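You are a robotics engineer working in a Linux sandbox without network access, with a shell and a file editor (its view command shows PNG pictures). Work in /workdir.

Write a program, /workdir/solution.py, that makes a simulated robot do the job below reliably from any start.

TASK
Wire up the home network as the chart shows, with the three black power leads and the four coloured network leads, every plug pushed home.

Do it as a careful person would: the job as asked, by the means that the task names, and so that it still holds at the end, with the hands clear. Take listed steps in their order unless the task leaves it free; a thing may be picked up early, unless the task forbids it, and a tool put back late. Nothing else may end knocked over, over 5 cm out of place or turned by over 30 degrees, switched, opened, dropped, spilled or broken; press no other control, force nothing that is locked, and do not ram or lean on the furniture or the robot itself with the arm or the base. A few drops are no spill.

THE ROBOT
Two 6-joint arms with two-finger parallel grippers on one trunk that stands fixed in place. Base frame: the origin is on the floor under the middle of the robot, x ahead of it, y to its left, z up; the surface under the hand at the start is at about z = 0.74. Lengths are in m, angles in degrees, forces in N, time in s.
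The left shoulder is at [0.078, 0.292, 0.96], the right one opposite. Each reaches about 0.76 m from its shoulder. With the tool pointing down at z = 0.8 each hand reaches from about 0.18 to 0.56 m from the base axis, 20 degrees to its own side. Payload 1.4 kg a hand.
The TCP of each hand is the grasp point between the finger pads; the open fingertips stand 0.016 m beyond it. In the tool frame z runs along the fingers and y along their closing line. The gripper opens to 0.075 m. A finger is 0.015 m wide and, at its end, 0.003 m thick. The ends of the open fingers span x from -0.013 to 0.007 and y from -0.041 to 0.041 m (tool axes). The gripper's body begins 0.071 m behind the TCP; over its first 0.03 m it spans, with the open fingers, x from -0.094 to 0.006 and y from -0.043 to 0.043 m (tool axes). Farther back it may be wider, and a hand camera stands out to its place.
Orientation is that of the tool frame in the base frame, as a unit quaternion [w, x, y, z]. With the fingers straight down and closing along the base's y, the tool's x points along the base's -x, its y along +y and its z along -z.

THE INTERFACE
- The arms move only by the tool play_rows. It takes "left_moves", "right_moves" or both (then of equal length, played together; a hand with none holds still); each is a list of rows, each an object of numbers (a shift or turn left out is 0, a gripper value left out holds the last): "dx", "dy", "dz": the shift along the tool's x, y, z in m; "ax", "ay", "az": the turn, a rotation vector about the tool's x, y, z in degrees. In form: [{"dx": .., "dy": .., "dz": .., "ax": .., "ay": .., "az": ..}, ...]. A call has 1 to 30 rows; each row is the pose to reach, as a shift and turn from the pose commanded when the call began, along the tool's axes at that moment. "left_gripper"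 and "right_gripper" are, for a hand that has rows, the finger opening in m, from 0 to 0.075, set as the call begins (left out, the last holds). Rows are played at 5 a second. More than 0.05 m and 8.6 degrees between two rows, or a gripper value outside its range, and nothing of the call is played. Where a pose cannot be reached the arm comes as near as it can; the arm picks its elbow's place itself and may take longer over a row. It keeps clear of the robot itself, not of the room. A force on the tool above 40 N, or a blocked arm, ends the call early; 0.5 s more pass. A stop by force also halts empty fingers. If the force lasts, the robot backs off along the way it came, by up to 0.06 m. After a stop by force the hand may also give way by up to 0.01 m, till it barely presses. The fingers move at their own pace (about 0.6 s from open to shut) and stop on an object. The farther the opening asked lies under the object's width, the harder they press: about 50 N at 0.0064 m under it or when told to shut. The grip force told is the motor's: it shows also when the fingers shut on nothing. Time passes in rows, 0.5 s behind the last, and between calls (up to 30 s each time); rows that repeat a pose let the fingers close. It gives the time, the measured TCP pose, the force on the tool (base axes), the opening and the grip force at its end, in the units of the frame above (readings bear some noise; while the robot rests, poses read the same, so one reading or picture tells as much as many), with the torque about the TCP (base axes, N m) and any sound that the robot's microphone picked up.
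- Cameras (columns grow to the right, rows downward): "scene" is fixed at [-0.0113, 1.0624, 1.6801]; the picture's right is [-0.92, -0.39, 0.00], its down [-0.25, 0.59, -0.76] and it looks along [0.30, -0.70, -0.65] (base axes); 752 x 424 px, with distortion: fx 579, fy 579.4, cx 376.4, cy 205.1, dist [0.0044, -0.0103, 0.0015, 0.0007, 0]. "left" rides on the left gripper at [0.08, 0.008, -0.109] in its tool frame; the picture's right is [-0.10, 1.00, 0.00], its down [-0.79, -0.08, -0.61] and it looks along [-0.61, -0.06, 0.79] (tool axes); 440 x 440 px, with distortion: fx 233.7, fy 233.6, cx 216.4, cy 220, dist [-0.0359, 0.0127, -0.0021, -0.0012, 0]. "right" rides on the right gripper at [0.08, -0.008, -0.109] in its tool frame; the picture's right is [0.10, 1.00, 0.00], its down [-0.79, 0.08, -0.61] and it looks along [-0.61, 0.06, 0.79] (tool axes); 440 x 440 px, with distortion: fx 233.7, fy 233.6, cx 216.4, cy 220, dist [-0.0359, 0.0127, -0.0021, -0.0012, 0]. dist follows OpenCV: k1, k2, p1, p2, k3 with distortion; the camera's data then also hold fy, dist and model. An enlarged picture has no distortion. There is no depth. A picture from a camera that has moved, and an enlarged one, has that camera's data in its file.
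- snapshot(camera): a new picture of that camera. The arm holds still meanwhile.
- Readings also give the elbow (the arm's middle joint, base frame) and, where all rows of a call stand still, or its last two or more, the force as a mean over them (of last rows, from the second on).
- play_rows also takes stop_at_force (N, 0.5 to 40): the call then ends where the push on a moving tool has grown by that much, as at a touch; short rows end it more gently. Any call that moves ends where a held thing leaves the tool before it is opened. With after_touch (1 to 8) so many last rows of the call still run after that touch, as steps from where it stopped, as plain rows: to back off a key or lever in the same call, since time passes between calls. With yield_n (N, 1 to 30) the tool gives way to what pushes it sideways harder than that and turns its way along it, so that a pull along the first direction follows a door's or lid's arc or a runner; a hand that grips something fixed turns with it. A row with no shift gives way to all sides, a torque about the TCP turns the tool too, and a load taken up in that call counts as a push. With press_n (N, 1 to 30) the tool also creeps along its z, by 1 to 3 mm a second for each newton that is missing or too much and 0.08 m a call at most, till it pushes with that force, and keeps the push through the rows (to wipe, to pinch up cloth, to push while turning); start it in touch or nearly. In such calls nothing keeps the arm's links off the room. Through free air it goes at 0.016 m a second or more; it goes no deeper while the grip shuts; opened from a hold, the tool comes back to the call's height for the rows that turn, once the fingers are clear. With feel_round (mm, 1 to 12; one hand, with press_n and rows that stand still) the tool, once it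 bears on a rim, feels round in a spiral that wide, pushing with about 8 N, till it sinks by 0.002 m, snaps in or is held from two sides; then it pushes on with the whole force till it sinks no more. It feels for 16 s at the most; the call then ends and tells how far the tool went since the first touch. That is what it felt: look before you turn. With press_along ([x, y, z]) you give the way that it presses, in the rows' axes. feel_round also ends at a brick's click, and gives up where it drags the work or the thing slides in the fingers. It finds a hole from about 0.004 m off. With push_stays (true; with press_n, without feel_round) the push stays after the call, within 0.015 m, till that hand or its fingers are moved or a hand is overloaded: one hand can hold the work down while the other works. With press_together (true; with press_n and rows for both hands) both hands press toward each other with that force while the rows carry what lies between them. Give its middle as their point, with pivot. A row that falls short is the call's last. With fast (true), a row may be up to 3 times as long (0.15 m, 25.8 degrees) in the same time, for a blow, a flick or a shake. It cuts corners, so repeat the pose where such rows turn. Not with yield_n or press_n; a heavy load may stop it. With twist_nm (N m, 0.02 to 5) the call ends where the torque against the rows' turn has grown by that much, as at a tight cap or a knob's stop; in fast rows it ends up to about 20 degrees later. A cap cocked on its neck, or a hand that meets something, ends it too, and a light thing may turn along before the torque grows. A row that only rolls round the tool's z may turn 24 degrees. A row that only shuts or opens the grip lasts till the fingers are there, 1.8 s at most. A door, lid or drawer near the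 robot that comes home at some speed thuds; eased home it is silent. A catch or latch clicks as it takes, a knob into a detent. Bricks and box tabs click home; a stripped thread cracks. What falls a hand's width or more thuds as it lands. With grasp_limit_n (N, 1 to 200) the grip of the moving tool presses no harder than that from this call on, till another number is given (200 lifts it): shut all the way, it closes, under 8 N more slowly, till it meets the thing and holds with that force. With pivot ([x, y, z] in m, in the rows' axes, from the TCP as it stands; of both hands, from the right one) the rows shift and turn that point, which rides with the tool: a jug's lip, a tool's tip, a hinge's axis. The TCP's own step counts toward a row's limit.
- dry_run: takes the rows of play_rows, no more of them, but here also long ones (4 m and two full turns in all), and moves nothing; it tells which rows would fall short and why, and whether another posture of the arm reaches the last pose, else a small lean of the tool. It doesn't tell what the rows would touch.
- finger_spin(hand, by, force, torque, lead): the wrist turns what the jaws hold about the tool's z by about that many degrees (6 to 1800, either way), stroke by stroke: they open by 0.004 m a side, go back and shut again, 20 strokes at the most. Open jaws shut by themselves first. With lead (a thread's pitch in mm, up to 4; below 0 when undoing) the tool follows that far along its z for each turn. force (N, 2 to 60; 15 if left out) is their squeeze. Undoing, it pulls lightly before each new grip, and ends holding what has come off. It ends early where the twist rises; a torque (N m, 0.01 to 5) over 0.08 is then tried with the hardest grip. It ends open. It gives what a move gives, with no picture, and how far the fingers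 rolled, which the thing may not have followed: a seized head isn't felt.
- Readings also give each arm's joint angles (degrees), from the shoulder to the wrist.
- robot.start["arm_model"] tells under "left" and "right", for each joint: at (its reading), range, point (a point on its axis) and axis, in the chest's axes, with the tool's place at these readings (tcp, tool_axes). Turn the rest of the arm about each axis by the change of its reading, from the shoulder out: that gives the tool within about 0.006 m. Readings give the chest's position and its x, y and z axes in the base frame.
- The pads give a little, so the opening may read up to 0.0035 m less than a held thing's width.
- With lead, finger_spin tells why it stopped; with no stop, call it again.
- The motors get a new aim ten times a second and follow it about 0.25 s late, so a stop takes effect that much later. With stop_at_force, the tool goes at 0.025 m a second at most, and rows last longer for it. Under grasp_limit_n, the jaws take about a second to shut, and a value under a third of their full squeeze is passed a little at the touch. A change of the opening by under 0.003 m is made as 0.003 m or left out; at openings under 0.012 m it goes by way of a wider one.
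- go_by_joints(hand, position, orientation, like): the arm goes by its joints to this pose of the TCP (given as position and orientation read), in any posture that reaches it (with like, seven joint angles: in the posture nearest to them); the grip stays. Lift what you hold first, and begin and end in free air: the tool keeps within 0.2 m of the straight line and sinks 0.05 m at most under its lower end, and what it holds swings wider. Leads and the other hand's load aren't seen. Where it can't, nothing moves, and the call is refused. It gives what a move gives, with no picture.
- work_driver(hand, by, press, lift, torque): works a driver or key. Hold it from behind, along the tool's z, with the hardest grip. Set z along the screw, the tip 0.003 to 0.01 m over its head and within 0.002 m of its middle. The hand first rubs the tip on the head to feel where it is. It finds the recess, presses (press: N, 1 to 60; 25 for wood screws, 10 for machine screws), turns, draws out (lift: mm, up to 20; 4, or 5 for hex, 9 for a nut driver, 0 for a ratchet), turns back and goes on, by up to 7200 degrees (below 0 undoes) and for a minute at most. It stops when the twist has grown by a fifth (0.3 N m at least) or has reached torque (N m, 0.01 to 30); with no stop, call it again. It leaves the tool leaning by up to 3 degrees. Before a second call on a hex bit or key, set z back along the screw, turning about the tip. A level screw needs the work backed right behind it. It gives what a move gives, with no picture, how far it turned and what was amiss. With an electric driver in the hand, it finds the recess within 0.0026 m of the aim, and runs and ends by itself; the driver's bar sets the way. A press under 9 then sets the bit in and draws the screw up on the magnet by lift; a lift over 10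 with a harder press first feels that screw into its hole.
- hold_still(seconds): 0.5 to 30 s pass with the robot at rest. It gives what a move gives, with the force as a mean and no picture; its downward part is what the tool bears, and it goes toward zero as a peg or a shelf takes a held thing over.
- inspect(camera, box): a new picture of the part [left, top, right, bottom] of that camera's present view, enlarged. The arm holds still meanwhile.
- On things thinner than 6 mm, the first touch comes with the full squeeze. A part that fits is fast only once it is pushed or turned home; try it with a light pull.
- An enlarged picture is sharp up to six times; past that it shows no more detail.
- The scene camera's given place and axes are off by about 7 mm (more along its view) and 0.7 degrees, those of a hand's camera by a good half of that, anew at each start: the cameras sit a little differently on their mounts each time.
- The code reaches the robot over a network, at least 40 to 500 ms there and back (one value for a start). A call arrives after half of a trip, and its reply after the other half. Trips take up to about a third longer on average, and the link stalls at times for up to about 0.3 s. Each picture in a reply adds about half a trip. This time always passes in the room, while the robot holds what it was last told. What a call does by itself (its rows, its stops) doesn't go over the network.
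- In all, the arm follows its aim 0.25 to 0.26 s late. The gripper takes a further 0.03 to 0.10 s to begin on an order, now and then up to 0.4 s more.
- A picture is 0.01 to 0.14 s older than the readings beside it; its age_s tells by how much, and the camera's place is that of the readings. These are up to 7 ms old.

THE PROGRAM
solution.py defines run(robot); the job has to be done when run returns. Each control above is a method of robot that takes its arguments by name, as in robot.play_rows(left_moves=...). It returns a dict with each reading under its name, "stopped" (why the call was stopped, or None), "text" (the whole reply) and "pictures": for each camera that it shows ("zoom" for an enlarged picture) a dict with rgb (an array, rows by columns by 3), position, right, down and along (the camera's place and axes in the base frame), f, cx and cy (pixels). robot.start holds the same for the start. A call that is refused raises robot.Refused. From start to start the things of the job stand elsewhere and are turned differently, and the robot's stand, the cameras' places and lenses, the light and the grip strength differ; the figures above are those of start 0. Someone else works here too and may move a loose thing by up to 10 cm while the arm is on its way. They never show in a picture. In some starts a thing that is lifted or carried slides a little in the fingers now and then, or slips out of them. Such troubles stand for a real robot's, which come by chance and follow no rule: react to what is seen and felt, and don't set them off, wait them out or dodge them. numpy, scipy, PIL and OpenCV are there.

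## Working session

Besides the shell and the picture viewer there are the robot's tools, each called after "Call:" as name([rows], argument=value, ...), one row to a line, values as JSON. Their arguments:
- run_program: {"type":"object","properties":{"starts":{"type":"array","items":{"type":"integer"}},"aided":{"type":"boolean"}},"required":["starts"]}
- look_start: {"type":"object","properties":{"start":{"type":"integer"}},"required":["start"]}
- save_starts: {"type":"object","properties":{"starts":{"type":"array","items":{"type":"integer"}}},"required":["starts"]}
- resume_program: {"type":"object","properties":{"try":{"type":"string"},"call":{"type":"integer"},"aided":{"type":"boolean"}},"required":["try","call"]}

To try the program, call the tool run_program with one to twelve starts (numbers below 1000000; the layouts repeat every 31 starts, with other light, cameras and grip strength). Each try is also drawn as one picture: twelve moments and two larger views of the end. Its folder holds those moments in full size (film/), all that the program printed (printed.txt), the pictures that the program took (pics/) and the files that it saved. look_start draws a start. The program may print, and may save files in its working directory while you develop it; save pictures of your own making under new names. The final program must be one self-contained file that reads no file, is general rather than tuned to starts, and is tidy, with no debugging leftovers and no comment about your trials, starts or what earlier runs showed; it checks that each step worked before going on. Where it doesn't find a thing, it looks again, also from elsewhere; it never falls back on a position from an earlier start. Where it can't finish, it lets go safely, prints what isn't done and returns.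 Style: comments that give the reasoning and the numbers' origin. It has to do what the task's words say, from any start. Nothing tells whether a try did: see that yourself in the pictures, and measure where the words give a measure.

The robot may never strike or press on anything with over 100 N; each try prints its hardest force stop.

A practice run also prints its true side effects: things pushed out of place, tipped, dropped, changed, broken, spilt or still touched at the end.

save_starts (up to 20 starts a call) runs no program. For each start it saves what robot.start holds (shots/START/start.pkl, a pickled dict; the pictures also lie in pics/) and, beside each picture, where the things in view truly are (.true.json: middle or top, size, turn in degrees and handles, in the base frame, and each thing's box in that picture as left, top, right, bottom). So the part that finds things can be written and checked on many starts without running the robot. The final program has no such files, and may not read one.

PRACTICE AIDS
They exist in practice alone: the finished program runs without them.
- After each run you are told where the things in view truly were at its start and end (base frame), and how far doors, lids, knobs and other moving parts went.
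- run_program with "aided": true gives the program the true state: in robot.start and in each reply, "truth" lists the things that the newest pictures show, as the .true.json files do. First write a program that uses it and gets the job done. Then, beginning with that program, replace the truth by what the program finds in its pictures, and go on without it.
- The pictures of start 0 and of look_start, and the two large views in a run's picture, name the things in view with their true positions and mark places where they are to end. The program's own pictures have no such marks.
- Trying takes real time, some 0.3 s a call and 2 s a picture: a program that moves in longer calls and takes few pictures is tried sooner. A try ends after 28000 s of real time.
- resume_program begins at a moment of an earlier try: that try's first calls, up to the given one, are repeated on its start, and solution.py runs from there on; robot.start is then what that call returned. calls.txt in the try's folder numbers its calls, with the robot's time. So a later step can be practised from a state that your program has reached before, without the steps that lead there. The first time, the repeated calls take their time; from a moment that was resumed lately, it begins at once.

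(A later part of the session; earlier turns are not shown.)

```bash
    T, shift, in_view = search(picture, edges, poses, reach, faint)
    J = jacobian(picture, apply(T, edges.point[in_view]), about).reshape(-1, 6)
    return nudge(T, np.linalg.solve(J.T @ J + 30 * stiffness, J.T @ np.tile(shift, in_view.sum())), about)


def align(pictures, edges, T, stiffness, about, reaches, guess=None, swell=0.0):
    """Robust least squares for the pose (model to camera) at which the edges lie on colour steps, one round for each reach (pixels).
    stiffness is the prior on the twist from T; swell (pixels) is how much thicker or thinner blur may make the whole outline look.
    Gives the pose, the number and the share of the edges that were found, and the pictures' information on the twist."""
    start, twist = T, np.zeros(6) if guess is None else twist_between(guess, T, about)
    for reach in reaches:
        T = nudge(start, twist, about)
        rows, offsets, weights, tried = [], [], [], 0
        for picture in pictures:
            pixel, normal = edges.seen(picture, T)
            ok = picture.sees(pixel)
            if ok.any():
                offset, strength = find_edges(picture, pixel[ok], normal[ok], edges.step[ok], reach)
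                rows.append(np.einsum("nk,nkj->nj", normal[ok], jacobian(picture, apply(T, edges.point[ok]), about + twist[3:])))
                offsets.append(offset)
                weights.append(edges.weight[ok] * ramp(strength, 0.03, 0.06))  # a step under 3 % a pixel is grain
                tried += edges.weight[ok].sum()
        if not rows:
            return T, 0, 0, np.zeros((6, 6))
        J, offset, weight = np.vstack(rows), np.concatenate(offsets), np.concatenate(weights)
        misfit = offset
        for scale in (reach / 1.5, reach / 3, reach / 3, reach / 4):
            w = weight / (1 + (misfit / scale) ** 2) ** 2
            common = w * swell ** 2 / (0.5 + w.sum() * swell ** 2)
            weighted = J.T * w - np.outer(J.T @ w, common)
            information = weighted @ J
            step = np.linalg.solve(information + stiffness, weighted @ offset - stiffness @ twist)
            misfit = offset - J @ step
            misfit = misfit - common @ misfit
        twist = twist + step
    hits = (weight * (abs(misfit) < 0.5 * reach)).sum()
    return nudge(start, twist, about), hits, hits / tried, information


def variances(angle, length):
    """The 6 x 6 covariance of a twist with these standard deviations."""
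    return np.diag([angle ** 2] * 3 + [length ** 2] * 3)


def firmness(angle, length):
    return np.linalg.inv(variances(angle, length))


# ---------------------------------------------------------------------------------------------------------------------------------
# The rack

PORTS = {name: y * MM for name, y in (
    ("modem LAN", 313), ("modem 9V", 273),
    ("router 12V", 212), ("router WAN", 172), ("router LAN1", 132), ("router LAN2", 90),
    ("backup 9V", 35), ("backup 12V", -3), ("backup 5V", -41),
    ("switch 5V", -98), ("switch 1", -136), ("switch 2", -174), ("switch 3", -212),
    ("wall STUDY", -271), ("wall LOFT", -313))}
PORT_Z, TOP_Z = 45 * MM, 70 * MM  # the ports' axes and the devices' tops
BOARD_X, BOARD_Y, BOARD_Z = 5.5 * MM, 360 * MM, 26.6 * MM  # the board's front, half length and top
TABLE_EDGE = -0.262
# Looks, as log brightness and log of red over blue; and each device's left and right end (mm) and look.
WHITE, BLACK, NAVY, BROWN = (0.3, 0), (-1.2, 0), (-0.8, -0.6), (-0.5, 0.8)
DEVICES = {"modem": (340, 244, WHITE), "router": (234, 68, BLACK), "backup": (58, -64, WHITE),
           "switch": (-74, -236, NAVY), "wall": (-246, -338, WHITE)}


def port_pose(name):
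    """The pose of a plug that is home in that port."""
    return pose(position=[0, PORTS[name], PORT_Z])


def port_edges(name):
    """A power port is a hole of 6.3 mm, a network port one of 12.8 by 9 mm; on a dark device a light rim runs round it."""
    edges, middle = Edges(), port_pose(name)[:3, 3]
    dark = DEVICES[name.split()[0]][2] != WHITE
    for grow, step in [(-0.25 * MM, LIGHT), (1.05 * MM, -LIGHT)] if dark else [(0, LIGHT)]:
        if name.endswith("V"):
            a = np.arange(12) * np.pi / 6
            out = np.c_[0 * a, np.cos(a), np.sin(a)]
            edges += Edges.of(middle + out * (3.15 * MM + grow), np.cross(out, [1, 0, 0]), out, step)
        else:
            for (out, half, along), side in product((([0, 1, 0], 6.4, [0, 0, 3.5]), ([0, 0, 1], 4.5, [0, 5, 0])), (-1, 1)):
                out, along = side * np.array(out), MM * np.array(along)
                at = middle + out * (half * MM + grow)
                edges += Edges.line(at - along, at + along, out, step, 2.4 * MM)
    return edges


def rack_edges(filled=()):
    """The empty ports, the board's foot, and the devices' lower and (rounded, so weaker) upper front edges."""
    edges = Edges.line([BOARD_X, -BOARD_Y, 0], [BOARD_X, BOARD_Y, 0], [0, 0, 1], WOOD, 6 * MM, 0.5)
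    for left, right, _ in DEVICES.values():
        a, b = (left - 4) * MM, (right + 4) * MM
        edges += Edges.line([2 * MM, a, BOARD_Z], [2 * MM, b, BOARD_Z], [0, 0, -1], WOOD, 6 * MM, 0.5)
        edges += Edges.line([1.75 * MM, a, 68.3 * MM], [1.75 * MM, b, 68.3 * MM], [0, 0, 1], LIGHT, 6 * MM, 0.3)
    return sum((port_edges(name) for name in PORTS if name not in filled), edges)


def device_ends(camera):
    """The upright edges at the white devices' ends that a camera there sees in outline, against the board or a dark neighbour.
    They fix the place along the rack when most ports are filled."""
    edges = Edges()
    for left, right, look in DEVICES.values():
        for y, inwards in ((left, -1), (right, 1)):
            if look == WHITE and 0.005 < inwards * (camera[1] - y * MM) < -0.9 * camera[0]:
                step, top = (-WOOD, 46) if abs(y) > 300 else (LIGHT, 64)
                edges += Edges.line(*(MM * np.array([2, y + 0.2 * inwards, z]) for z in (30, top)), [0, inwards, 0], step, 2 * MM)
    return edges


def rack_patches():
    """Points on the table, the board and the devices' fronts and (better lit) tops, and their looks."""
    points, looks = [], []
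    for y in np.arange(-372, 373, 8.0):
        rows = [(-8, 0, WHITE)] + ([(5, 6, BROWN), (5, 16, BROWN)] if abs(y) < 357 else [(0, 6, WHITE), (0, 18, WHITE)])
        for left, right, look in DEVICES.values():
            if right < y < left:
                rows += [(0, 34, look), (0, 53, look), (10, 70, np.add(look, (0.3, 0))), (40, 70, np.add(look, (0.3, 0)))]
        points += [(x, y, z) for x, z, _ in rows]
        looks += [look for _, _, look in rows]
    return np.array(points) * MM, np.array(looks, float)


def rack_likeness(picture, poses, stride):
    """For each pose, the correlation of the patches' looks with the picture, a little less where few of them are in view."""
    points, looks = (values[::stride] for values in rack_patches())
    image = np.dstack([picture.log @ LIGHT.astype(np.float32), picture.log[..., 0] - picture.log[..., 2], picture.free])
    local = np.einsum("nij,mj->nmi", poses[:, :3, :3], points) + poses[:, None, :3, 3]
    values = sample(image, picture.project(local.astype(np.float32)))
    seen = (values[..., 2:] > 0.99).astype(np.float32)
    count = seen.sum(1, keepdims=True) + 1e-6
    a, b = ((v - (v * seen).sum(1, keepdims=True) / count) * seen * np.float32([1, 1.5])
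            for v in (values[..., :2], looks[None].astype(np.float32)))
    correlation = (a * b).sum((1, 2)) / np.sqrt((a * a).sum((1, 2)) * (b * b).sum((1, 2)) + 1e-6)
    return correlation * (count[:, 0, 0] / len(points)) ** 0.25


def locate_rack(picture, T, spread, about, seed):
    """The pose (rack to camera) that looks most like the picture, bred from random twists from T with that covariance."""
    rng, root = np.random.default_rng(seed), np.linalg.cholesky(spread)

    def poses(x):
        twists, moves = x @ root.T, np.tile(np.eye(4), (len(x), 1, 1))
        moves[:, :3, :3] = Rotation.from_rotvec(twists[:, :3]).as_matrix()
        moves[:, :3, 3] = about - moves[:, :3, :3] @ about + twists[:, 3:]
        return moves @ T

    x = rng.normal(size=(5000, 6))
    for shrink in (0.3, 0.2, 0.12, 0.08, 0.05, 0.03, 0):
        score = rack_likeness(picture, poses(x), 3 if shrink > 0.15 else 1) - 0.002 * (x ** 2).sum(1)
        best = x[np.argsort(-score)[:25]]
        x = np.vstack([best, np.repeat(best, 25, 0) + shrink * rng.normal(size=(625, 6))])
    return poses(best[:1])[0]


def fit_rack(picture, edges, T, wide=False):
    """As align, from a pose that may be some pixels, a degree and 2 % in distance off, or (wide) three times that."""
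    about, count = apply(T, [0, np.clip(inverse(T)[1, 3], -0.3, 0.3), PORT_Z]), 3 if wide else 1
    steps, stiffness = range(-count, count + 1), firmness(0.03, 0.01)
    poses = [nudge(T, np.r_[0, 0, (0.015 if wide else 0.012) * i, 0.02 * k * about], about) for i, k in product(steps, steps)]
    guess = first_guess(picture, edges, poses, 22 if wide else 10, stiffness, about)
    return align([picture], edges, T, 0.25 * stiffness, about, [3, 2.5, 2, 1.5, 1.5], guess)


# ---------------------------------------------------------------------------------------------------------------------------------
# The hand

# Sections of a finger in the tool's frame, from the tip back: its thickness, and its back and front edge along x.
FINGER_Z = MM * np.array([17.3, 15, 12, 6, 0, -8, -15, -25, -35, -45])
FINGER_OUT = MM * np.array([2.4, 2.94, 3.49, 4.48, 5.52, 6.74, 8.61, 12.81, 16.82, 20.89])
FINGER_BACK = MM * np.array([6.0, 6.07, 6.1, 6.2, 6.3, 6.4, 6.5, 6.6, 6.7, 6.87])
FINGER_FRONT = MM * np.array([-5.2, -6.9, -9.45, -15, -19.8, -24.7, -29.1, -35.9, -50, -65])
PAD = 0.38 * MM  # a finger's inner face lies so far outside the opening that is read
# The same, carried on over the gripper's body and its camera as the robot's description gives them.
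HAND_Z = np.r_[FINGER_Z, MM * np.array([-55, -71, -88, -92, -160])]
HAND_OUT = np.r_[FINGER_OUT, MM * np.array([25, 31, 33, 33, 40])]
HAND_BACK = np.r_[FINGER_BACK, MM * np.array([7, 7, 7, 100, 100])]
HAND_FRONT = np.r_[FINGER_FRONT, MM * np.array([-80, -94, -94, -94, -94])]


def finger_edges(gap):
    """The dark fingers' outline as their own camera sees it; the inner edges show only when they are wide open."""
    edges = Edges()
    for side in (-1, 1):
        outer = np.c_[FINGER_BACK, side * (gap / 2 + PAD + FINGER_OUT), FINGER_Z]
        inner = np.c_[FINGER_FRONT, np.full(10, side * (gap / 2 + PAD)), FINGER_Z]
        for k in range(1, 9):
            edges += Edges.line(outer[k], outer[k + 1], [0, side, 0], LIGHT, 2.5 * MM)
            if k < 7 and gap > 0.04:
                edges += Edges.line(inner[k], inner[k + 1], [0, -side, 0], LIGHT, 3 * MM)
        tip = [(5.07 * MM, side * (gap / 2 + PAD + y * MM), FINGER_Z[0]) for y in (1, 1.6)]
        edges += Edges.of(tip, [0, 1, 0], [0, 0, 1], LIGHT, 2)
    return edges


def hand_solids(gap):
    """The fingers and the gripper's body as convex pieces in the tool's frame."""
    z, out, front = np.r_[FINGER_Z, -0.06], np.r_[FINGER_OUT, 0.027], np.r_[FINGER_FRONT, -0.09]
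    solids = [box_corners(-0.09, 0.008, -0.06, 0.06, -0.12, -0.055)]
    for side in (-1, 1):
        rings = [[(x, side * (gap / 2 + PAD + y), h) for x in (0.0065, f) for y in (0, o)] for h, o, f in zip(z, out, front)]
        solids += [a + b for a, b in zip(rings, rings[1:])]
    return solids


# ---------------------------------------------------------------------------------------------------------------------------------
# Plugs. A plug's frame lies in the middle of its body's front, with x along the nose and z towards the latch.

# The step in log colour from the table onto a lead.
HUES = {"red": np.array([1, -0.5, -0.5]), "yellow": np.array([0.5, 0.5, -1]), "green": np.array([-0.6, 1, -0.4]),
        "blue": np.array([-0.9, -0.1, 1]), "black": -LIGHT}
PLUG_MIDDLE, BOOT_END = np.array([-12 * MM, 0, 0]), np.array([-35.2 * MM, 0, 0])
LATCH = MM * np.array([(-6, 0, 8.8), (-7, 0, 9.1), (-8, 0, 9.4)])


def block(x0, x1, half_y, half_z, bevel=0):
    half, middle = np.array([(x1 - x0) / 2, half_y, half_z]), np.array([(x0 + x1) / 2, 0, 0])
    signs = box_corners(-1, 1, -1, 1, -1, 1)
    return MM * np.vstack([middle + signs * (half - bevel * (1 - axis)) for axis in np.eye(3)])


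def cone(x0, x1, r0, r1):
    a = np.arange(16) * np.pi / 8
    return MM * np.vstack([np.c_[np.full(16, x), r * np.cos(a), r * np.sin(a)] for x, r in ((x0, r0), (x1, r1))])


def plug_parts(colour):
    """The corners of the boot, the body and the nose (sizes in mm)."""
    boot = cone(-35.2, -23.5, 3.05, 4.6)
    if colour == "black":
        return [boot, block(-23.5, 0, 6, 6, 2.3), cone(0, 9, 2.5, 2.5)]
    return [boot, block(-23.5, 0, 7, 6, 2.3), block(0, 13, 5.5, 4)]


def nose_length(colour):
    return plug_parts(colour)[2][:, 0].max()


def plug_pose(middle, yaw, pitch=0.0, roll=0.0):
    rotation = Rotation.from_euler("ZYX", [yaw, -pitch, roll]).as_matrix()
    return pose(rotation, middle - rotation @ PLUG_MIDDLE)


def plug_angles(plug):
    yaw, pitch, roll = Rotation.from_matrix(plug[:3, :3]).as_euler("ZYX")
    return yaw, -pitch, roll


def rolled(plug, angle):
    return plug @ pose(turn([angle, 0, 0]))


def unrolled(plug):
    return plug_pose(apply(plug, PLUG_MIDDLE), *plug_angles(plug)[:2])


def doubt(roll, pitch, yaw, along, across, up):
    """A plug's covariance in its own axes, from degrees and millimetres."""
    return np.diag(np.r_[np.radians([roll, pitch, yaw]), MM * np.array([along, across, up])] ** 2)


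def in_polygon(polygon, pixels, margin):
    """Whether pixels lie in a convex polygon (in the order that cv2.convexHull gives), by more than margin."""
    along, offset = unit(np.roll(polygon, -1, 0) - polygon), pixels[:, None] - polygon
    return ((along[:, 0] * offset[..., 1] - along[:, 1] * offset[..., 0]) > margin).all(1)


def silhouette(part, picture, T, spacing):
    """Samples of a convex part's outline (the two corners that each lies between, and how far along), and the outline's polygon."""
    pixels = picture.project(apply(T, part))
    a = cv2.convexHull(pixels.astype(np.float32), returnPoints=False).ravel()
    b = np.roll(a, -1)
    ends = np.cumsum(norm(pixels[b] - pixels[a]))
    at, starts = np.arange(spacing / 2, ends[-1], spacing), np.r_[0, ends[:-1]]
    k = np.searchsorted(ends, at)
    return part[a[k]], part[b[k]], ((at - starts[k]) / (ends[k] - starts[k]))[:, None], pixels[a]


def plug_edges(colour, picture, T, spacing=2.5, nose=True):
    """A plug's outline as seen at T: its parts' outlines, less what lies within another part and where the cable leaves the boot."""
    parts, edges = plug_parts(colour), Edges()
    lines = [silhouette(part, picture, T, spacing) for part in parts]
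    for i, (part, (a, b, share, _)) in enumerate(zip(parts, lines)):
        point = a + share * (b - a)
        pixel = picture.project(apply(T, point))
        if i < 2:
            ok, step, weight = ~in_polygon(lines[1 - i][3], pixel, -0.7), HUES[colour], 1
            if inverse(T)[0, 3] > 0:
                ok &= ~in_polygon(lines[2][3], pixel, -0.7)
            if i == 0:
                ok &= a[:, 0] != b[:, 0]
        else:
            ok, step, weight = ~in_polygon(lines[1][3], pixel, -1.5) & nose, -LIGHT if colour == "black" else LIGHT, 0.3
        edges += Edges.of(point[ok], unit(b - a)[ok], (part.mean(0) - point)[ok], step, weight)
    return edges


def fit_plug(picture, T, colour, spread, reach, turns=(0,), nose=True):
    """Plug to camera from a guess T that is good to reach, and its covariance; also the new covariance and the share of the outline
    that was found. Neighbouring edges err alike, so the picture's information counts as a quarter."""
    about, axes = apply(T, PLUG_MIDDLE), np.kron(np.eye(2), T[:3, :3])
    stiffness = 0.5 * axes @ np.linalg.inv(spread) @ axes.T
    scale = picture.focal[0] / norm(about) * MM  # pixels to the millimetre
    edges = plug_edges(colour, picture, T, max(2.5, scale), nose)
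    poses = [nudge(T, np.r_[T[:3, 2] * angle, 0, 0, 0], about) for angle in turns]
    guess = first_guess(picture, edges, poses, int(reach / MM * scale), stiffness, about, 0.3)
    for size in (1.5, 1.0, 0.6):
        edges, reaches = plug_edges(colour, picture, guess, max(2.5, 0.7 * scale), nose), [max(1.5, size * scale)] * 2
        guess, _, share, information = align([picture], edges, T, 4 * stiffness, about, reaches, guess, 0.25 * scale)
    return guess, 0.5 * axes.T @ np.linalg.inv(stiffness + information / 4) @ axes, share


def contrast(picture, T, colour):
    """The mean step in colour across a plug's outline; a black plug's shadow has the same shape, but a smaller step."""
    edges = plug_edges(colour, picture, T)
    pixel, normal = edges.seen(picture, T)
    steps = ((sample(picture.log, pixel + 2 * normal) - sample(picture.log, pixel - 2 * normal)) * edges.step).sum(1)
    return np.mean(steps * edges.weight * picture.sees(pixel))


def fit_lying_plug(picture, T, colour, spread, reach, rolls):
    """As fit_plug, for a plug that the twist in its cable may have rolled by one of these angles (degrees)."""
    fits = [fit_plug(picture, rolled(T, np.radians(roll)), colour, spread, reach, (-0.12, 0, 0.12)) for roll in rolls]
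    return fits[np.argmax([contrast(picture, fit[0], colour) + 0.03 * (roll == 0) for fit, roll in zip(fits, rolls)])]


def fit_held_plug(picture, T, colour, spread):
    """As fit_plug, for a plug between the pads. If it isn't where it is expected, it has slid or tipped between them.
    A network plug's nose is left out: from behind it is as grey as the table."""
    nose = colour == "black"
    fits = [fit_plug(picture, T, colour, spread + doubt(0.5, 2, 0.5, 0.7, 0.3, 0.7), 3 * MM, nose=nose)]
    if fits[0][2] < 0.8:
        for pitch in np.radians([-30, -20, -10, 0, 10, 20]):
            tipped = nudge(T, np.r_[T[:3, 1] * pitch, 0, 0, 0], apply(T, PLUG_MIDDLE))
            fits.append(fit_plug(picture, tipped, colour, spread + doubt(1, 5, 1, 5, 0.3, 2.5), 7 * MM, nose=nose))
    return max(fits, key=lambda fit: fit[2] + 0.15 * (fit is fits[0]))


def find_latch(picture, T, colour):
    """A network plug's grey latch reaches back over its coloured body. Gives the roll from T at which it shows as a stripe that
    lacks a good third of the body's colour, or None."""
    hue, angles = unit(HUES[colour] - HUES[colour].mean()), np.radians(np.arange(-60, 61, 3))

    def tint(points):
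        return sample(picture.log, picture.project(points)) @ hue

    sideways = 2.4 * MM * unit(np.cross(T[:3, 0], T[:3, 3]))
    latch = np.array([apply(rolled(T, angle), LATCH) for angle in angles])
    body = np.median(tint(apply(T, np.outer(np.linspace(-20, -8, 7), [MM, 0, 0]))))
    stripe = np.mean(np.minimum(tint(latch + sideways), tint(latch - sideways)) - tint(latch), 1) / max(body, 0.3)
    return angles[stripe.argmax()] if stripe.max() > 0.35 else None


EOF
cat > 2.py <<'EOF'
# ---------------------------------------------------------------------------------------------------------------------------------
# The arms

SIDES = ("left", "right")
JOINTS = [0, 1, 3, 4, 5, 6]  # of the seven angles that are read, the third never moves
JOINT_STIFFNESS = np.array([350, 350, 350, 20, 20, 20.0])  # N m a radian: the torque over the angle by which a joint trails its aim
TRAVEL_Z = 0.11  # the fingertips clear the devices and the hanging leads


class Chain:
    """An arm's kinematics in the base frame, from the robot's own model."""

    def __init__(self, model, chest):
        self.at = np.radians(model["at"])[JOINTS]
        self.range = np.radians(model["range"])[JOINTS]
        self.range[2, 0] = np.radians(42)  # the robot reports a pose as out of reach before the elbow is straighter than this
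        self.points = np.array(model["point"])[JOINTS] + chest
        self.axes = unit(np.array(model["axis"])[JOINTS])
        self.tool = pose(Rotation.from_matrix(np.array(model["tool_axes"]).T).as_matrix(), np.array(model["tcp"]) + chest)

    def joints(self, q):
        """The tool's pose, and a point on each joint's axis with that axis."""
        T, points, axes = np.eye(4), [], []
        for point, axis, angle in zip(self.points, self.axes, q - self.at):
            points.append(apply(T, point))
            axes.append(T[:3, :3] @ axis)
            R = turn(axis * angle)
            T = T @ pose(R, point - R @ point)
        return T @ self.tool, np.array(points), np.array(axes)

    def forward(self, q):
        """The tool's pose and its Jacobian."""
        T, points, axes = self.joints(q)
        return T, np.vstack([axes.T, np.cross(axes, T[:3, 3] - points).T])

    def solve(self, target, q):
        """Joint angles near q that come closest to the target, and whether they reach it."""
        for _ in range(40):
            T, J = self.forward(q)
            error = twist_between(target, T, T[:3, 3])
            if np.abs(error).max() < 1e-5:
                return q, True
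            step = np.linalg.solve(J.T @ J + 1e-5 * np.eye(6), J.T @ error)
            q = q + step / max(1, np.abs(step).max() / 0.4)
        return q, False

    def room(self, q):
        """The least distance of a joint from its end."""
        return np.minimum(q - self.range[:, 0], self.range[:, 1] - q).min()

    def clearance(self, q):
        """How far the hand (a ball round its camera and one round its body) is from where the robot stops it: a bar across the
        trunk's front, and the upper arm. The sizes follow the limits that dry_run reports."""
        T, points, _ = self.joints(q)
        hand, gaps = apply(T, [(0.091, 0, -0.124), (-0.033, 0, -0.048)]), []
        for a, b in (np.array([(0.123, -0.4, 0.829), (0.123, 0.4, 0.829)]), points[1:3]):
            nearest = a + np.outer(np.clip((hand - a) @ (b - a) / ((b - a) @ (b - a)), 0, 1), b - a)
            gaps.append(norm(hand - nearest) - [0.057, 0.115])
        return np.min(gaps)


class Belief:
    """A Kalman filter over the rack's place (x, y, z, yaw) and, for each arm, six joint offsets, a twist of the tool that passes as
    the arm moves on, and the twist of the camera on its mount."""
    PASSING = np.array([0.003] * 3 + [0.8 * MM] * 3)

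    def __init__(self):
        self.reset()

    def reset(self):
        """The rack stands somewhere ahead on the table. The other spreads follow the robot's description: 2 to 6 degrees at the
        tool, and about 4 mm and 0.4 degrees for a hand's camera."""
        arm = np.r_[[0.025] * 3, [0.045] * 3, self.PASSING, [0.006] * 3, 3 * MM, 3 * MM, 4.5 * MM]
        self.x = np.r_[0.52, 0.04, 0.738, np.zeros(37)]
        self.P = np.diag(np.r_[0.08, 0.1, 0.007, 0.1, arm, arm] ** 2)

    def rack(self, x=None):
        """The rack's pose in the base frame."""
        x = self.x if x is None else x
        return pose(turn([0, 0, x[3]]), x[:3])

    def fade(self, first, share):
        """Keeps only a share of the passing twist that begins at that index."""
        part = slice(first, first + 6)
        self.x[part] *= share
        self.P[part] *= share
        self.P[:, part] *= share
        self.P[part, part] += (1 - share ** 2) * np.diag(self.PASSING ** 2)

    def slope(self, model, about):
        """How the pose model(x) twists with each part of the state."""
        T = model(self.x)
        return np.array([twist_between(model(self.x + 1e-6 * e), T, about) for e in np.eye(len(self.x))]).T * 1e6

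    def update(self, H, information, pull):
        gain = self.P @ H.T @ np.linalg.inv(np.eye(len(H)) + information @ H @ self.P @ H.T)
        self.x = self.x + gain @ pull
        self.P = self.P - gain @ information @ H @ self.P
        self.P = (self.P + self.P.T) / 2

    def observe(self, model, about, pictures, edges, reaches, guess, least, rough=1.0):
        """Fits the edges, whose pose in the camera is model(x), and takes the fit in if it finds the least share of them and is
        no great surprise. An edge is good to half a pixel, a whole fit at best to 0.06 degrees and 0.2 mm (times rough)."""
        noise, floor = 0.5, rough ** 2 * variances(0.001, 0.2 * MM)
        T, H = model(self.x), self.slope(model, about)
        spread = H @ self.P @ H.T + floor
        stiffness = noise ** 2 * np.linalg.inv(4 * spread)
        fitted, hits, share, information = align(pictures, edges, T, stiffness, about, reaches, guess)
        twist = twist_between(fitted, T, about)
        good = hits > 20 and share > least and twist @ np.linalg.solve(spread, twist) < 40
        if good:
            limit = np.linalg.inv(noise ** 2 * np.eye(6) + information @ floor)
            self.update(H, limit @ information, limit @ (information + stiffness) @ twist)
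        return good


class Arm:
    """One arm with its camera. Targets are true poses of the tool in the rack's frame; the belief turns them into readings."""

    def __init__(self, robot, side, belief):
        self.robot, self.side, self.belief = robot, side, belief
        self.sign, self.first = 1 if side == "left" else -1, 4 + 18 * SIDES.index(side)  # first: where its part of the state begins
        self.chain = Chain(robot.start["arm_model"][side], np.array(robot.start["chest position"]))
        self.posture = list(robot.start[side + "_joint angles"])
        self.reading, self.wide, self.held, self.sounds = None, None, None, []
        self.read(robot.start)
        self.told_mount = inverse(self.reading) @ Picture(robot.start["pictures"][side]).reported

    def ask(self, control, **arguments):
        try:
            reply = control(**arguments)
        except self.robot.Refused as refusal:
            raise Trouble(str(refusal)) from refusal
        if reply.get("heard"):
            self.sounds.append(str(reply["heard"]))
        return reply

    def heard(self, sound):
        return any(sound in text for text in self.sounds)

    def read(self, reply):
        w, x, y, z = reply[self.side + "_orientation"]
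        reading = pose(Rotation.from_quat([x, y, z, w]).as_matrix(), reply[self.side + "_position"])
        if self.reading is not None:
            moved = twist_between(reading, self.reading, self.reading[:3, 3])
            self.belief.fade(self.first + 6, np.exp(-norm(moved[3:]) / 0.25 - norm(moved[:3]) / 0.8))
        self.reading, self.q = reading, np.radians(reply[self.side + "_joint angles"])[JOINTS]
        self.gap, self.force = reply[self.side + "_finger_gap"], np.array(reply[self.side + "_force"])

    def errors(self, x=None):
        """This arm's part of a state: the joint offsets, the passing twist and the mount's twist."""
        return (self.belief.x if x is None else x)[self.first:self.first + 18].reshape(3, 6)

    def mount(self, x=None):
        """The camera's true pose in the tool's frame."""
        twist = self.errors(x)[2]
        return pose(position=twist[3:]) @ self.told_mount @ pose(turn(twist[:3]))

    def tool(self, x=None):
        """The tool's true pose in the rack's frame."""
        offsets, passing, _ = self.errors(x)
        bend = self.chain.forward(self.q + offsets)[0] @ inverse(self.chain.forward(self.q)[0])
        return inverse(self.belief.rack(x)) @ bend @ self.reading @ twist_pose(passing)

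    def camera(self, x=None):
        return self.tool(x) @ self.mount(x)

    def miss(self, target):
        return twist_between(self.tool(), target, target[:3, 3])

    def reading_for(self, target):
        """What the motors read when the tool truly stands at the target."""
        offsets, passing, _ = self.errors()
        true = self.belief.rack() @ target @ inverse(twist_pose(passing))
        q, _ = self.chain.solve(true, self.q + offsets)
        return self.chain.forward(q - offsets)[0] @ inverse(self.chain.forward(q)[0]) @ true

    def loaded(self, target, point, force):
        """The command under which the soft joints hold the tool at the target while a point of it pushes ahead with that force.
        Without this the wrist gives way and the plug jams askew in the port's mouth."""
        goal = self.reading_for(target)
        q, _ = self.chain.solve(goal @ inverse(self.reading) @ self.chain.forward(self.q)[0], self.q)
        T, J = self.chain.forward(q)
        push = self.belief.rack()[:3, 0] * force
        give = J.T @ np.r_[np.cross(T[:3, :3] @ point, push), push] / JOINT_STIFFNESS
        return goal @ inverse(T) @ self.chain.forward(q + give)[0]

    def reaches(self, *targets):
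        """Whether the arm can pass these poses one after the other, with 2 degrees and 5 mm to spare."""
        offsets, q = self.errors()[0], self.q
        for target in targets:
            q, solved = self.chain.solve(self.belief.rack() @ target, q + offsets)
            q = q - offsets
            if not solved or self.chain.room(q) < 0.04 or self.chain.clearance(q) < 0.005:
                return False
        return True

    def play(self, goals, step=0.035, grip=None, gently=False):
        """Passes through poses that are given from the tool's present one, in rows of at most step and 7.5 degrees (the robot allows
        0.05 and 8.6). gently ends the move at 20 N, which is just more than the joints' friction shows as."""
        poses = [np.eye(4)]
        for goal in goals:
            last = poses[-1]
            rotation, shift = turn_of(last[:3, :3].T @ goal[:3, :3]), goal[:3, 3] - last[:3, 3]
            count = int(max(norm(shift) / step, norm(rotation) / 0.13)) + 1
            poses += [pose(last[:3, :3] @ turn(rotation * k / count), last[:3, 3] + shift * k / count) for k in range(1, count + 1)]
        for first in range(0, len(poses) - 1, 30):
            moves = [inverse(poses[first]) @ T for T in poses[first + 1:first + 31]]
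            rows = [np.r_[T[:3, 3], np.degrees(turn_of(T[:3, :3]))].tolist() for T in moves]
            options = {self.side + "_moves": [dict(zip(("dx", "dy", "dz", "ax", "ay", "az"), row)) for row in rows]}
            if grip is not None:
                options[self.side + "_gripper"] = float(grip)
            if gently:
                options["stop_at_force"] = 20
            reply = self.ask(self.robot.play_rows, **options)
            self.read(reply)
            if reply["stopped"] or "out of reach" in reply["text"]:
                raise Trouble(reply["stopped"] or "the arm fell short of its aim")

    def grip(self, gap):
        self.play([np.eye(4)] * 3, grip=gap)

    def shut(self):
        """The second call lets the pads sink in before the opening is read."""
        self.grip(0)
        self.grip(0)

    def go(self, *targets, **options):
        """Through the targets; the last row is repeated, since the arm trails its aim."""
        goals = [inverse(self.reading) @ self.reading_for(target) for target in targets]
        self.play(goals + goals[-1:], **options)

    def set_down(self, path):
        self.go(*path[:-1], step=0.015)
        self.go(path[-1], step=0.015, gently=True)

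    def travel(self, target, **options):
        """To the target by way of the travelling height; the way bulges where the straight one can't be taken."""
        start, end = (shifted(T, z=max(0, TRAVEL_Z - T[2, 3])) for T in (self.tool(), target))
        twist = twist_between(end, start, start[:3, 3])
        ways = [[shifted(nudge(start, share * twist, start[:3, 3]), x, 0, z) for share in (0.2, 0.4, 0.6, 0.8)]
                for x, z in ((0, 0), (0.04, 0), (-0.04, 0), (0, 0.05), (0.08, 0.02))]
        self.go(start, *next((way for way in ways if self.reaches(*way)), []), end, target, **options)

    def swing(self, target):
        """To the target by the joints, in the posture that the arm began in."""
        goal = self.reading_for(target)
        orientation = np.roll(Rotation.from_matrix(goal[:3, :3]).as_quat(), 1).tolist()
        self.read(self.ask(self.robot.go_by_joints, hand=self.side, position=goal[:3, 3].tolist(), orientation=orientation,
                           like=self.posture))

    def settle(self, target, tolerance, tries):
        """Friction makes small moves fall short or jump, so the miss (mm along the rack's axes) is taken out bit by bit.
        More than 12 N means that the fingers touch something."""
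        for _ in range(tries):
            miss, tool = self.miss(target), self.tool()
            if (np.abs(miss[3:]) < MM * np.array(tolerance)).all() and np.abs(miss[:3]).max() < 0.03 or norm(self.force) > 12:
                break
            self.go(nudge(tool, -0.6 * miss, tool[:3, 3]))

    def masked(self, picture, margin):
        if margin:
            picture.hide([apply(inverse(self.mount()), solid) for solid in hand_solids(self.gap)], margin)
        return picture

    def snapshot(self, margin=2 * MM):
        """A picture without the hand in it (margin 0 keeps it); the camera's reported place is the freshest reading."""
        self.wide = Picture(self.ask(self.robot.snapshot, camera=self.side)["pictures"][self.side])
        self.reading = self.wide.reported @ inverse(self.told_mount)
        return self.masked(self.wide, margin)

    def zoom(self, point, half, margin=MM):
        """An enlarged picture round a point of the rack's frame, about half to each side of it; it is sharp up to six times."""
        local, size = apply(inverse(self.camera()), point), self.wide.free.shape[0]
        reach = int(np.clip(half / norm(local) * self.wide.focal[0], size / 12, size / 2 - 1))
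        x, y = np.clip(np.round(self.wide.project(local)), reach, size - reach)
        box = [int(x - reach), int(y - reach), int(x + reach), int(y + reach)]
        return self.masked(Picture(self.ask(self.robot.inspect, camera=self.side, box=box)["pictures"]["zoom"]), margin)

    def see_fingers(self):
        """Learns how the camera sits on its mount from where the fingers show; tells whether they were found."""
        def model(x):
            return inverse(self.mount(x))

        wide, edges, T = self.snapshot(0), finger_edges(self.gap), model(self.belief.x)
        about = T[:3, 3]
        best, shift, _ = search(wide, edges, [nudge(T, np.r_[0, 0, 0, about * k], about) for k in np.arange(-3, 4) * 0.02], 16)
        guess = nudge(best, np.r_[0, 0, 0, shift / wide.focal * best[2, 3], 0], about)
        guess = align([wide], edges, T, firmness(0.007, 0.004), about, [3, 2], guess)[0]
        pictures = [wide, self.zoom(apply(self.tool(), [0, 0, -0.008]), 0.052, 0)]
        return self.belief.observe(model, about, pictures, edges, [3, 2, 1.5, 1.5], guess, 0.6)

    def rack_in_camera(self, x=None):
        return inverse(self.camera(x))

    def facing(self):
        """The point of the rack in front of the camera, in the camera's frame."""
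        return apply(self.rack_in_camera(), [0, np.clip(self.camera()[1, 3], -0.3, 0.3), PORT_Z])

    def see_rack(self, pictures, filled=(), guess=None, rough=1.0):
        """Takes in pictures of the rack that show it about where it is believed to be; tells whether they did."""
        edges = rack_edges(filled) + device_ends(self.camera()[:3, 3])
        return self.belief.observe(self.rack_in_camera, self.facing(), pictures, edges, (3, 2.5, 2, 1.5), guess, 0.5, rough)

    def find_rack(self, rough=1.0):
        """Looks for the rack in all the places where the filter allows it to be."""
        picture = self.snapshot(4 * MM)
        T, H = self.rack_in_camera(), self.belief.slope(self.rack_in_camera, self.facing())
        spread = 1.5 * H @ self.belief.P @ H.T + variances(0.005, 0.002)
        for seed in range(3):
            found = locate_rack(picture, T, spread, self.facing(), seed)
            fits = [fit_rack(picture, rack_edges(), start, wide) for start, wide in ((found, False), (found, True), (T, False))]
            if self.see_rack([picture], guess=max(fits, key=lambda fit: fit[1])[0], rough=rough):
                return True
        return False


# ---------------------------------------------------------------------------------------------------------------------------------
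# Tracing the leads in views of the table from several places

COLOURS = tuple(HUES)
CHROMA = {"red": 0.9, "yellow": 1.0, "green": 0.52, "blue": 0.7}  # how far a lead's log colour lies from grey
CABLE_LENGTH, CABLE_STEP = 0.312, 0.006
STRAIN = 2.0  # the cost of a bend between two steps of a cable, by the radian squared; a step of the right colour earns up to 1

# Spots along and across a plug's outline (mm from the body's middle), and whether they are of its colour.
TEMPLATE = np.array([(x, y, 1) for x in (8.5, 4, 0, -4, -8.5) for y in (-4.2, 0, 4.2)]
                    + [(x, 0, 1) for x in (-14, -18, -22, -26, -30)]
                    + [(x, y, -1) for x in (8, 0, -8) for y in (-10.5, 10.5)]
                    + [(x, y, -1) for x in (-21, -28) for y in (-6.5, 6.5)]
                    + [(x, y, -1) for x in (19, 23) for y in (-5.5, 5.5)] + [(28, 0, -1), (32, 0, -1)])


class View:
    """A picture, freed of distortion, with its camera's pose in the rack's frame. For each lead's colour it holds a map of two
    values: how much a pixel speaks for that colour, and how much it has to say at all."""

    def __init__(self, picture, camera):
        self.camera, self.shape = camera, picture.free.shape
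        self.picture = lighten(picture, camera)  #DEV
        K = np.array([[picture.focal[0], 0, picture.centre[0]], [0, picture.focal[1], picture.centre[1]], [0, 0, 1]])
        self.matrix = (K @ inverse(camera)[:3]).astype(np.float32)
        grid = np.dstack([*np.indices(self.shape)[::-1], np.ones(self.shape)]) @ np.linalg.inv(K).T
        source = picture.project(grid)
        log, free = sample(picture.log, source), picture.sees(source)
        free[[0, -1]] = free[:, [0, -1]] = False
        rays = grid @ camera[:3, :3].T
        x, y, _ = np.moveaxis(camera[:3, 3] - rays * (camera[2, 3] / np.minimum(rays[..., 2:], -0.05)), -1, 0)  # on the table
        table = free & (x > TABLE_EDGE) & (x < 0) & (np.abs(y) < 0.45)
        board = self.covered(box_corners(BOARD_X - MM, 0.1, -BOARD_Y, BOARD_Y, -MM, BOARD_Z + MM))
        router, switch = (self.covered(box_corners(-MM, 0.1, (right - 11) * MM, (left + 11) * MM, BOARD_Z - MM, TOP_Z + MM))
                          for left, right, _ in (DEVICES["router"], DEVICES["switch"]))
        # The grey table tells the camera's colour cast.
        light = log.mean(2)
        chroma = log - light[..., None]
        chroma = chroma - (np.median(chroma[table], 0) if table.any() else 0)
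        strength, shares = norm(chroma), {}
        for colour, full in CHROMA.items():
            along = chroma @ unit(HUES[colour] - HUES[colour].mean())
            behind = 0.42 * {"yellow": board, "blue": switch}.get(colour, 0)  # the wood is yellowish, the switch bluish
            shares[colour] = ramp((along - behind) / full, 0.15, 0.52) * ramp(along / (strength + 1e-6), 0.8, 0.92)
        coloured = np.max(list(shares.values()), 0)
        # Black is what is grey, dark, and narrower than 24 mm; the shadows of the rack and the arm are wider.
        size = 2 * int(0.012 * picture.focal[0] / max(camera[2, 3], 0.15)) + 1
        ambient = cv2.morphologyEx(light, cv2.MORPH_CLOSE, cv2.getStructuringElement(cv2.MORPH_ELLIPSE, (size, size)))
        shares["black"] = ramp(ambient - light, 0.15, 0.5) * ramp(strength, 0.3, 0.15)
        shade = ramp(np.percentile(light[table], 70) - light, 0.35, 0.7) if table.any() else 0
        # A pixel says little far to the side, behind a lead of another colour, and (about black) before anything dark.
        trust = free * ramp(np.abs(y - camera[1, 3]), 0.3, 0.15)
        self.maps, self.ground_y = {}, y.astype(np.float16)
        for colour, share in shares.items():
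            weight = trust * (1 - 0.85 * np.clip(np.maximum(coloured, shares["black"] * 0.7) - share, 0, 1))
            if colour == "black":
                weight = weight * (x > TABLE_EDGE + 3 * MM) * ~(router | switch | board) * (1 - 0.65 * shade * (1 - share))
            self.maps[colour] = (255 * np.dstack([share * weight, weight])).astype(np.uint8)

    def pixels(self, points):
        seen = np.asarray(points, np.float32) @ self.matrix[:, :3].T + self.matrix[:, 3]
        return seen[..., :2] / np.maximum(seen[..., 2:], 0.01)

    def covered(self, corners):
        mask = np.zeros(self.shape, np.uint8)
        cv2.fillConvexPoly(mask, cv2.convexHull(np.clip(self.pixels(corners), -5000, 5000).round().astype(np.int32)), 1)
        return mask > 0

    def forget(self, low, high):
        """Blanks a stretch of the table."""
        self.gone = getattr(self, "gone", []) + [(low, high)]  #DEV
        for values in self.maps.values():
            values[(self.ground_y > low) & (self.ground_y < high)] = 0


def vote(samples):
    """From -1 (bare in the views that see a point) to 1 (of that colour in all of them).
    One view alone says nothing about depth, so the strongest yes counts only in part."""
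    yes, weight = np.moveaxis(np.sum(samples, 0, dtype=np.float32), -1, 0) / 255
    strongest = np.max([values[..., 0] for values in samples], 0) * np.float32(0.7 / 255)
    return (2 * yes - weight - strongest) / (weight - strongest + 0.35)


def evidence(views, colour, points):
    return vote([sample(view.maps[colour], view.pixels(points)) for view in views])


def nearest_views(views, point, count):
    return sorted(views, key=lambda view: abs(view.camera[1, 3] - point[1]))[:count]


def heading(yaw, pitch):
    return np.stack([np.cos(yaw) * np.cos(pitch), np.sin(yaw) * np.cos(pitch), np.sin(pitch)], -1)


def same_body(a, b):
    """Whether two plugs' axes come closer than their bodies allow."""
    spine = np.outer([-24, -18, -12, -6, 0], [MM, 0, 0])
    return norm(apply(a, spine)[:, None] - apply(b, spine)).min() < 6.5 * MM


def plug_likeness(views, colour, states):
    """How well the template fits the views at states that hold the body's middle, yaw and pitch."""
    axis, samples = heading(states[:, 3], states[:, 4]), []
    for view in views:
        across = unit(np.cross(axis, states[:, :3] - view.camera[:3, 3]))
        points = states[:, None, :3] + MM * (TEMPLATE[:, :1] * axis[:, None] + TEMPLATE[:, 1:2] * across[:, None])
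        samples.append(sample(view.maps[colour], view.pixels(points)))
    value = vote(samples)
    return np.where(TEMPLATE[:, 2] > 0, value, -0.7 * value).mean(1)


def breed_plug(views, colour, middle, rng):
    """The best state near a point for either way round, as (likeness, state); the cable decides later which end is the nose.
    A plug likes to lie level on the table, with its axis 6 mm up."""
    states = np.c_[np.tile(middle, (720, 1)), np.linspace(-np.pi, np.pi, 720), np.zeros(720)]
    for spread in (1, 0.7, 0.5, 0.3, 0.15):
        varied = np.arange(len(states)) % 10 > 0
        states += spread * rng.normal(size=states.shape) * [3 * MM, 3 * MM, 3 * MM, 0.12, 0.15] * varied[:, None]
        states[:, 2] = np.maximum(states[:, 2], 6 * MM + 12 * MM * np.abs(states[:, 4]))
        score = plug_likeness(views, colour, states) - 2 * (states[:, 2] - 6 * MM) - 0.05 * np.abs(states[:, 4])
        order = np.argsort(-score)
        same = np.cos(states[order, 3] - states[order[0], 3]) > 0
        best = [order[same][:10], order[~same][:10]]
        leaders = [(score[side[0]], states[side[0]]) for side in best if len(side)]
        states = np.repeat(states[np.concatenate(best)], 20, 0)
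    return leaders


def find_plugs(views, colour, count):
    """Likely loose plugs of that colour, the best first, as (likeness, pose). They are bred from the thickest blobs over the table."""
    heights = MM * np.array([6, 11, 17, 24, 32, 41, 51])
    grid = np.stack(np.meshgrid(np.arange(-0.3, 0, 0.003), np.arange(-0.55, 0.55, 0.003), heights, indexing="ij"), -1)
    volume = cv2.GaussianBlur(evidence(views, colour, grid), (0, 0), 1.1) - 2 * heights.astype(np.float32)
    top, level = volume.max(2), volume.argmax(2)
    peaks = np.argwhere((top == cv2.dilate(top, np.ones((5, 5)))) & (top > 0))
    rng, found, plugs = np.random.default_rng(0), [], []
    for i, j in sorted(peaks, key=lambda at: -top[tuple(at)])[:3 * count]:
        middle = grid[i, j, level[i, j]]
        found += breed_plug(nearest_views(views, middle, 5), colour, middle, rng)
    for score, state in sorted(found, key=lambda leader: -leader[0]):
        plug = plug_pose(state[:3], state[3], state[4])
        if score > 0.25 and not any(same_body(plug, other) and plug[:3, 0] @ other[:3, 0] > 0 for _, other in plugs):
            plugs.append((score, plug))
    return plugs[:count]


def rest_cost(points):
    """A cable likes to lie on the table, with its axis 2 mm up, and can't be inside the rack."""
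    x, y, z = np.moveaxis(points, -1, 0)
    return 2 * np.abs(z - 2 * MM) + (z / 0.13) ** 2 + 2 * ((x > 0.004) & (z < TOP_Z) & (np.abs(y) < BOARD_Y))


def distinct(points, angles, order, size, count):
    """The first count in that order of which no two have their point and their heading in the same cell of that size."""
    cells = np.round(np.c_[points[order], 0.015 * angles[order]] / size).astype(int) @ 409 ** np.arange(5)
    return order[np.sort(np.unique(cells, return_index=True)[1])[:count]]


def follow(views, colour, plug):
    """Beam search along the cable from a plug, to well past its middle: the best few courses of each length, as (score, points)."""
    width = 200
    yaw, pitch, _ = plug_angles(plug)
    bends = np.radians(list(product((0, -4, 4, -9, 9, -16, 16, -26, 26), (0, -7, 7, -16, 16))))
    strain = (bends ** 2).sum(1) * STRAIN
    courses = apply(plug, BOOT_END + [[CABLE_STEP, 0, 0], [0, 0, 0]])[None]
    angles, score, found = np.array([[yaw + np.pi, -pitch]]), np.zeros(1), [(0.0, courses[0])]
    for count in range(1, 37):
        parent = np.repeat(np.arange(len(courses)), len(bends))
        angles = (angles[:, None] + bends).reshape(-1, 2)
        at = courses[parent, -1] + CABLE_STEP * heading(*angles.T)
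        grounded = (at[:, 2] < 2 * MM) & (at[:, 0] > TABLE_EDGE)
        at[grounded, 2], angles[grounded, 1] = 2 * MM, 0
        score = score[parent] + evidence(nearest_views(views, at[0], 6), colour, at) - np.tile(strain, len(score)) - rest_cost(at)
        order = np.argsort(-score)[:10 * width]
        if count % 2 == 0:
            found += [(score[i], np.vstack([courses[parent[i]], at[i]])) for i in distinct(at, angles, order, 0.012, 4)]
        keep = distinct(at, angles, order, 0.004, width)
        courses, angles, score = np.concatenate([courses[parent[keep]], at[keep, None]], 1), angles[keep], score[keep]
    return found


def course_ends(found):
    """The scores, last points, last directions and lengths of the courses that follow gives."""
    return (np.array([score for score, _ in found]), np.array([course[-1] for _, course in found]),
            unit(np.array([course[-1] - course[-2] for _, course in found])),
            np.array([len(course) - 2 for _, course in found]) * CABLE_STEP)


def join(views, colour, first, second):
    """The best whole cable from the courses that leave two plugs, with a smooth bridge of the length that is left between them.
    Gives its mean score and 105 points, 3 mm apart; the cable's known length tells one black lead from another where they cross."""
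    (s0, p0, d0, l0), (s1, p1, d1, l1) = course_ends(first), course_ends(second)
    left = CABLE_LENGTH - l0[:, None] - l1
    i, j = np.nonzero((left > 0.02) & (norm(p0[:, None] - p1) < left + 0.012))
    if len(i) == 0:
        return -1.0, None
    best = np.argsort(-(s0[i] + s1[j] + 0.4 * left[i, j] / CABLE_STEP))[:1500]
    i, j = i[best], j[best]
    # The bridge is a Hermite curve whose bulge is sized to give it the length that is left.
    left, t = left[i, j], np.linspace(0, 1, 17)[:, None]
    chord = p0[i, None] + (3 * t ** 2 - 2 * t ** 3) * (p1[j] - p0[i])[:, None]
    bulge = t * (1 - t) ** 2 * d0[i, None] + t ** 2 * (1 - t) * d1[j, None]
    size = left.copy()
    for _ in range(5):
        bridge = chord + size[:, None, None] * bulge
        size = np.clip(size + 1.5 * (left - norm(np.diff(bridge, axis=1)).sum(1)), 0.9 * left, 2.2 * left)
    bridge[..., 2] = np.where(bridge[..., 0] > TABLE_EDGE, np.maximum(bridge[..., 2], 2 * MM), bridge[..., 2])
    links = np.diff(bridge, axis=1)
    steps, middles = norm(links) / CABLE_STEP, bridge[:, 1:] - links / 2
    bends = norm(np.diff(np.concatenate([d0[i, None], unit(links), -d1[j, None]], 1), axis=1))
    score = (s0[i] + s1[j] + ((evidence(views, colour, middles) - rest_cost(middles)) * steps).sum(1)
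             - STRAIN * (bends ** 2).sum(1) / steps.mean(1) - ((steps.sum(1) * CABLE_STEP - left) / 0.008) ** 2)
    k = score.argmax()
    course = np.vstack([first[i[k]][1][1:-1], bridge[k], second[j[k]][1][-2:0:-1]])
    along = np.r_[0, np.cumsum(norm(np.diff(course, axis=0)))]
    even = np.column_stack([np.interp(np.linspace(0, along[-1], 105), along, axis) for axis in course.T])
    return score[k] * CABLE_STEP / CABLE_LENGTH, even


def find_leads(views, colour, count, plugs, seated):
    """The likeliest count leads between the plugs (likeness, pose), as (score, index, index, course). The first few plugs are
    seated, each of another lead. Also the margin over the best choice that gives one of these another partner."""
    likeness, poses = [score for score, _ in plugs], [plug for _, plug in plugs]
    courses, leads, choices = [follow(views, colour, plug) for plug in poses], [], []
    for a, b in combinations(range(len(poses)), 2):
        if b >= seated and not same_body(poses[a], poses[b]):
            score, course = join(nearest_views(views, (poses[a][:3, 3] + poses[b][:3, 3]) / 2, 7), colour, courses[a], courses[b])
            if course is not None:
                leads.append((score + (likeness[a] + likeness[b]) / 2, a, b, course))
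    for choice in combinations(sorted(leads, key=lambda lead: -lead[0])[:30], count):
        ends = [end for lead in choice for end in lead[1:3]]
        if (len(set(ends)) == len(ends) and set(ends) >= set(range(seated))
                and not any(same_body(poses[a], poses[b]) for a, b in combinations(ends, 2))):
            choices.append((sum(lead[0] for lead in choice), sorted(choice, key=lambda lead: lead[1])))
    if not choices:
        return [], 0
    top, best = max(choices, key=lambda choice: choice[0])
    rivals = [score for score, choice in choices
              if not all(same_body(poses[ours[2]], poses[theirs[2]]) for ours, theirs in zip(best[:seated], choice))]
    return best, top - max(rivals, default=0)


EOF
```

```text
(no output)
```

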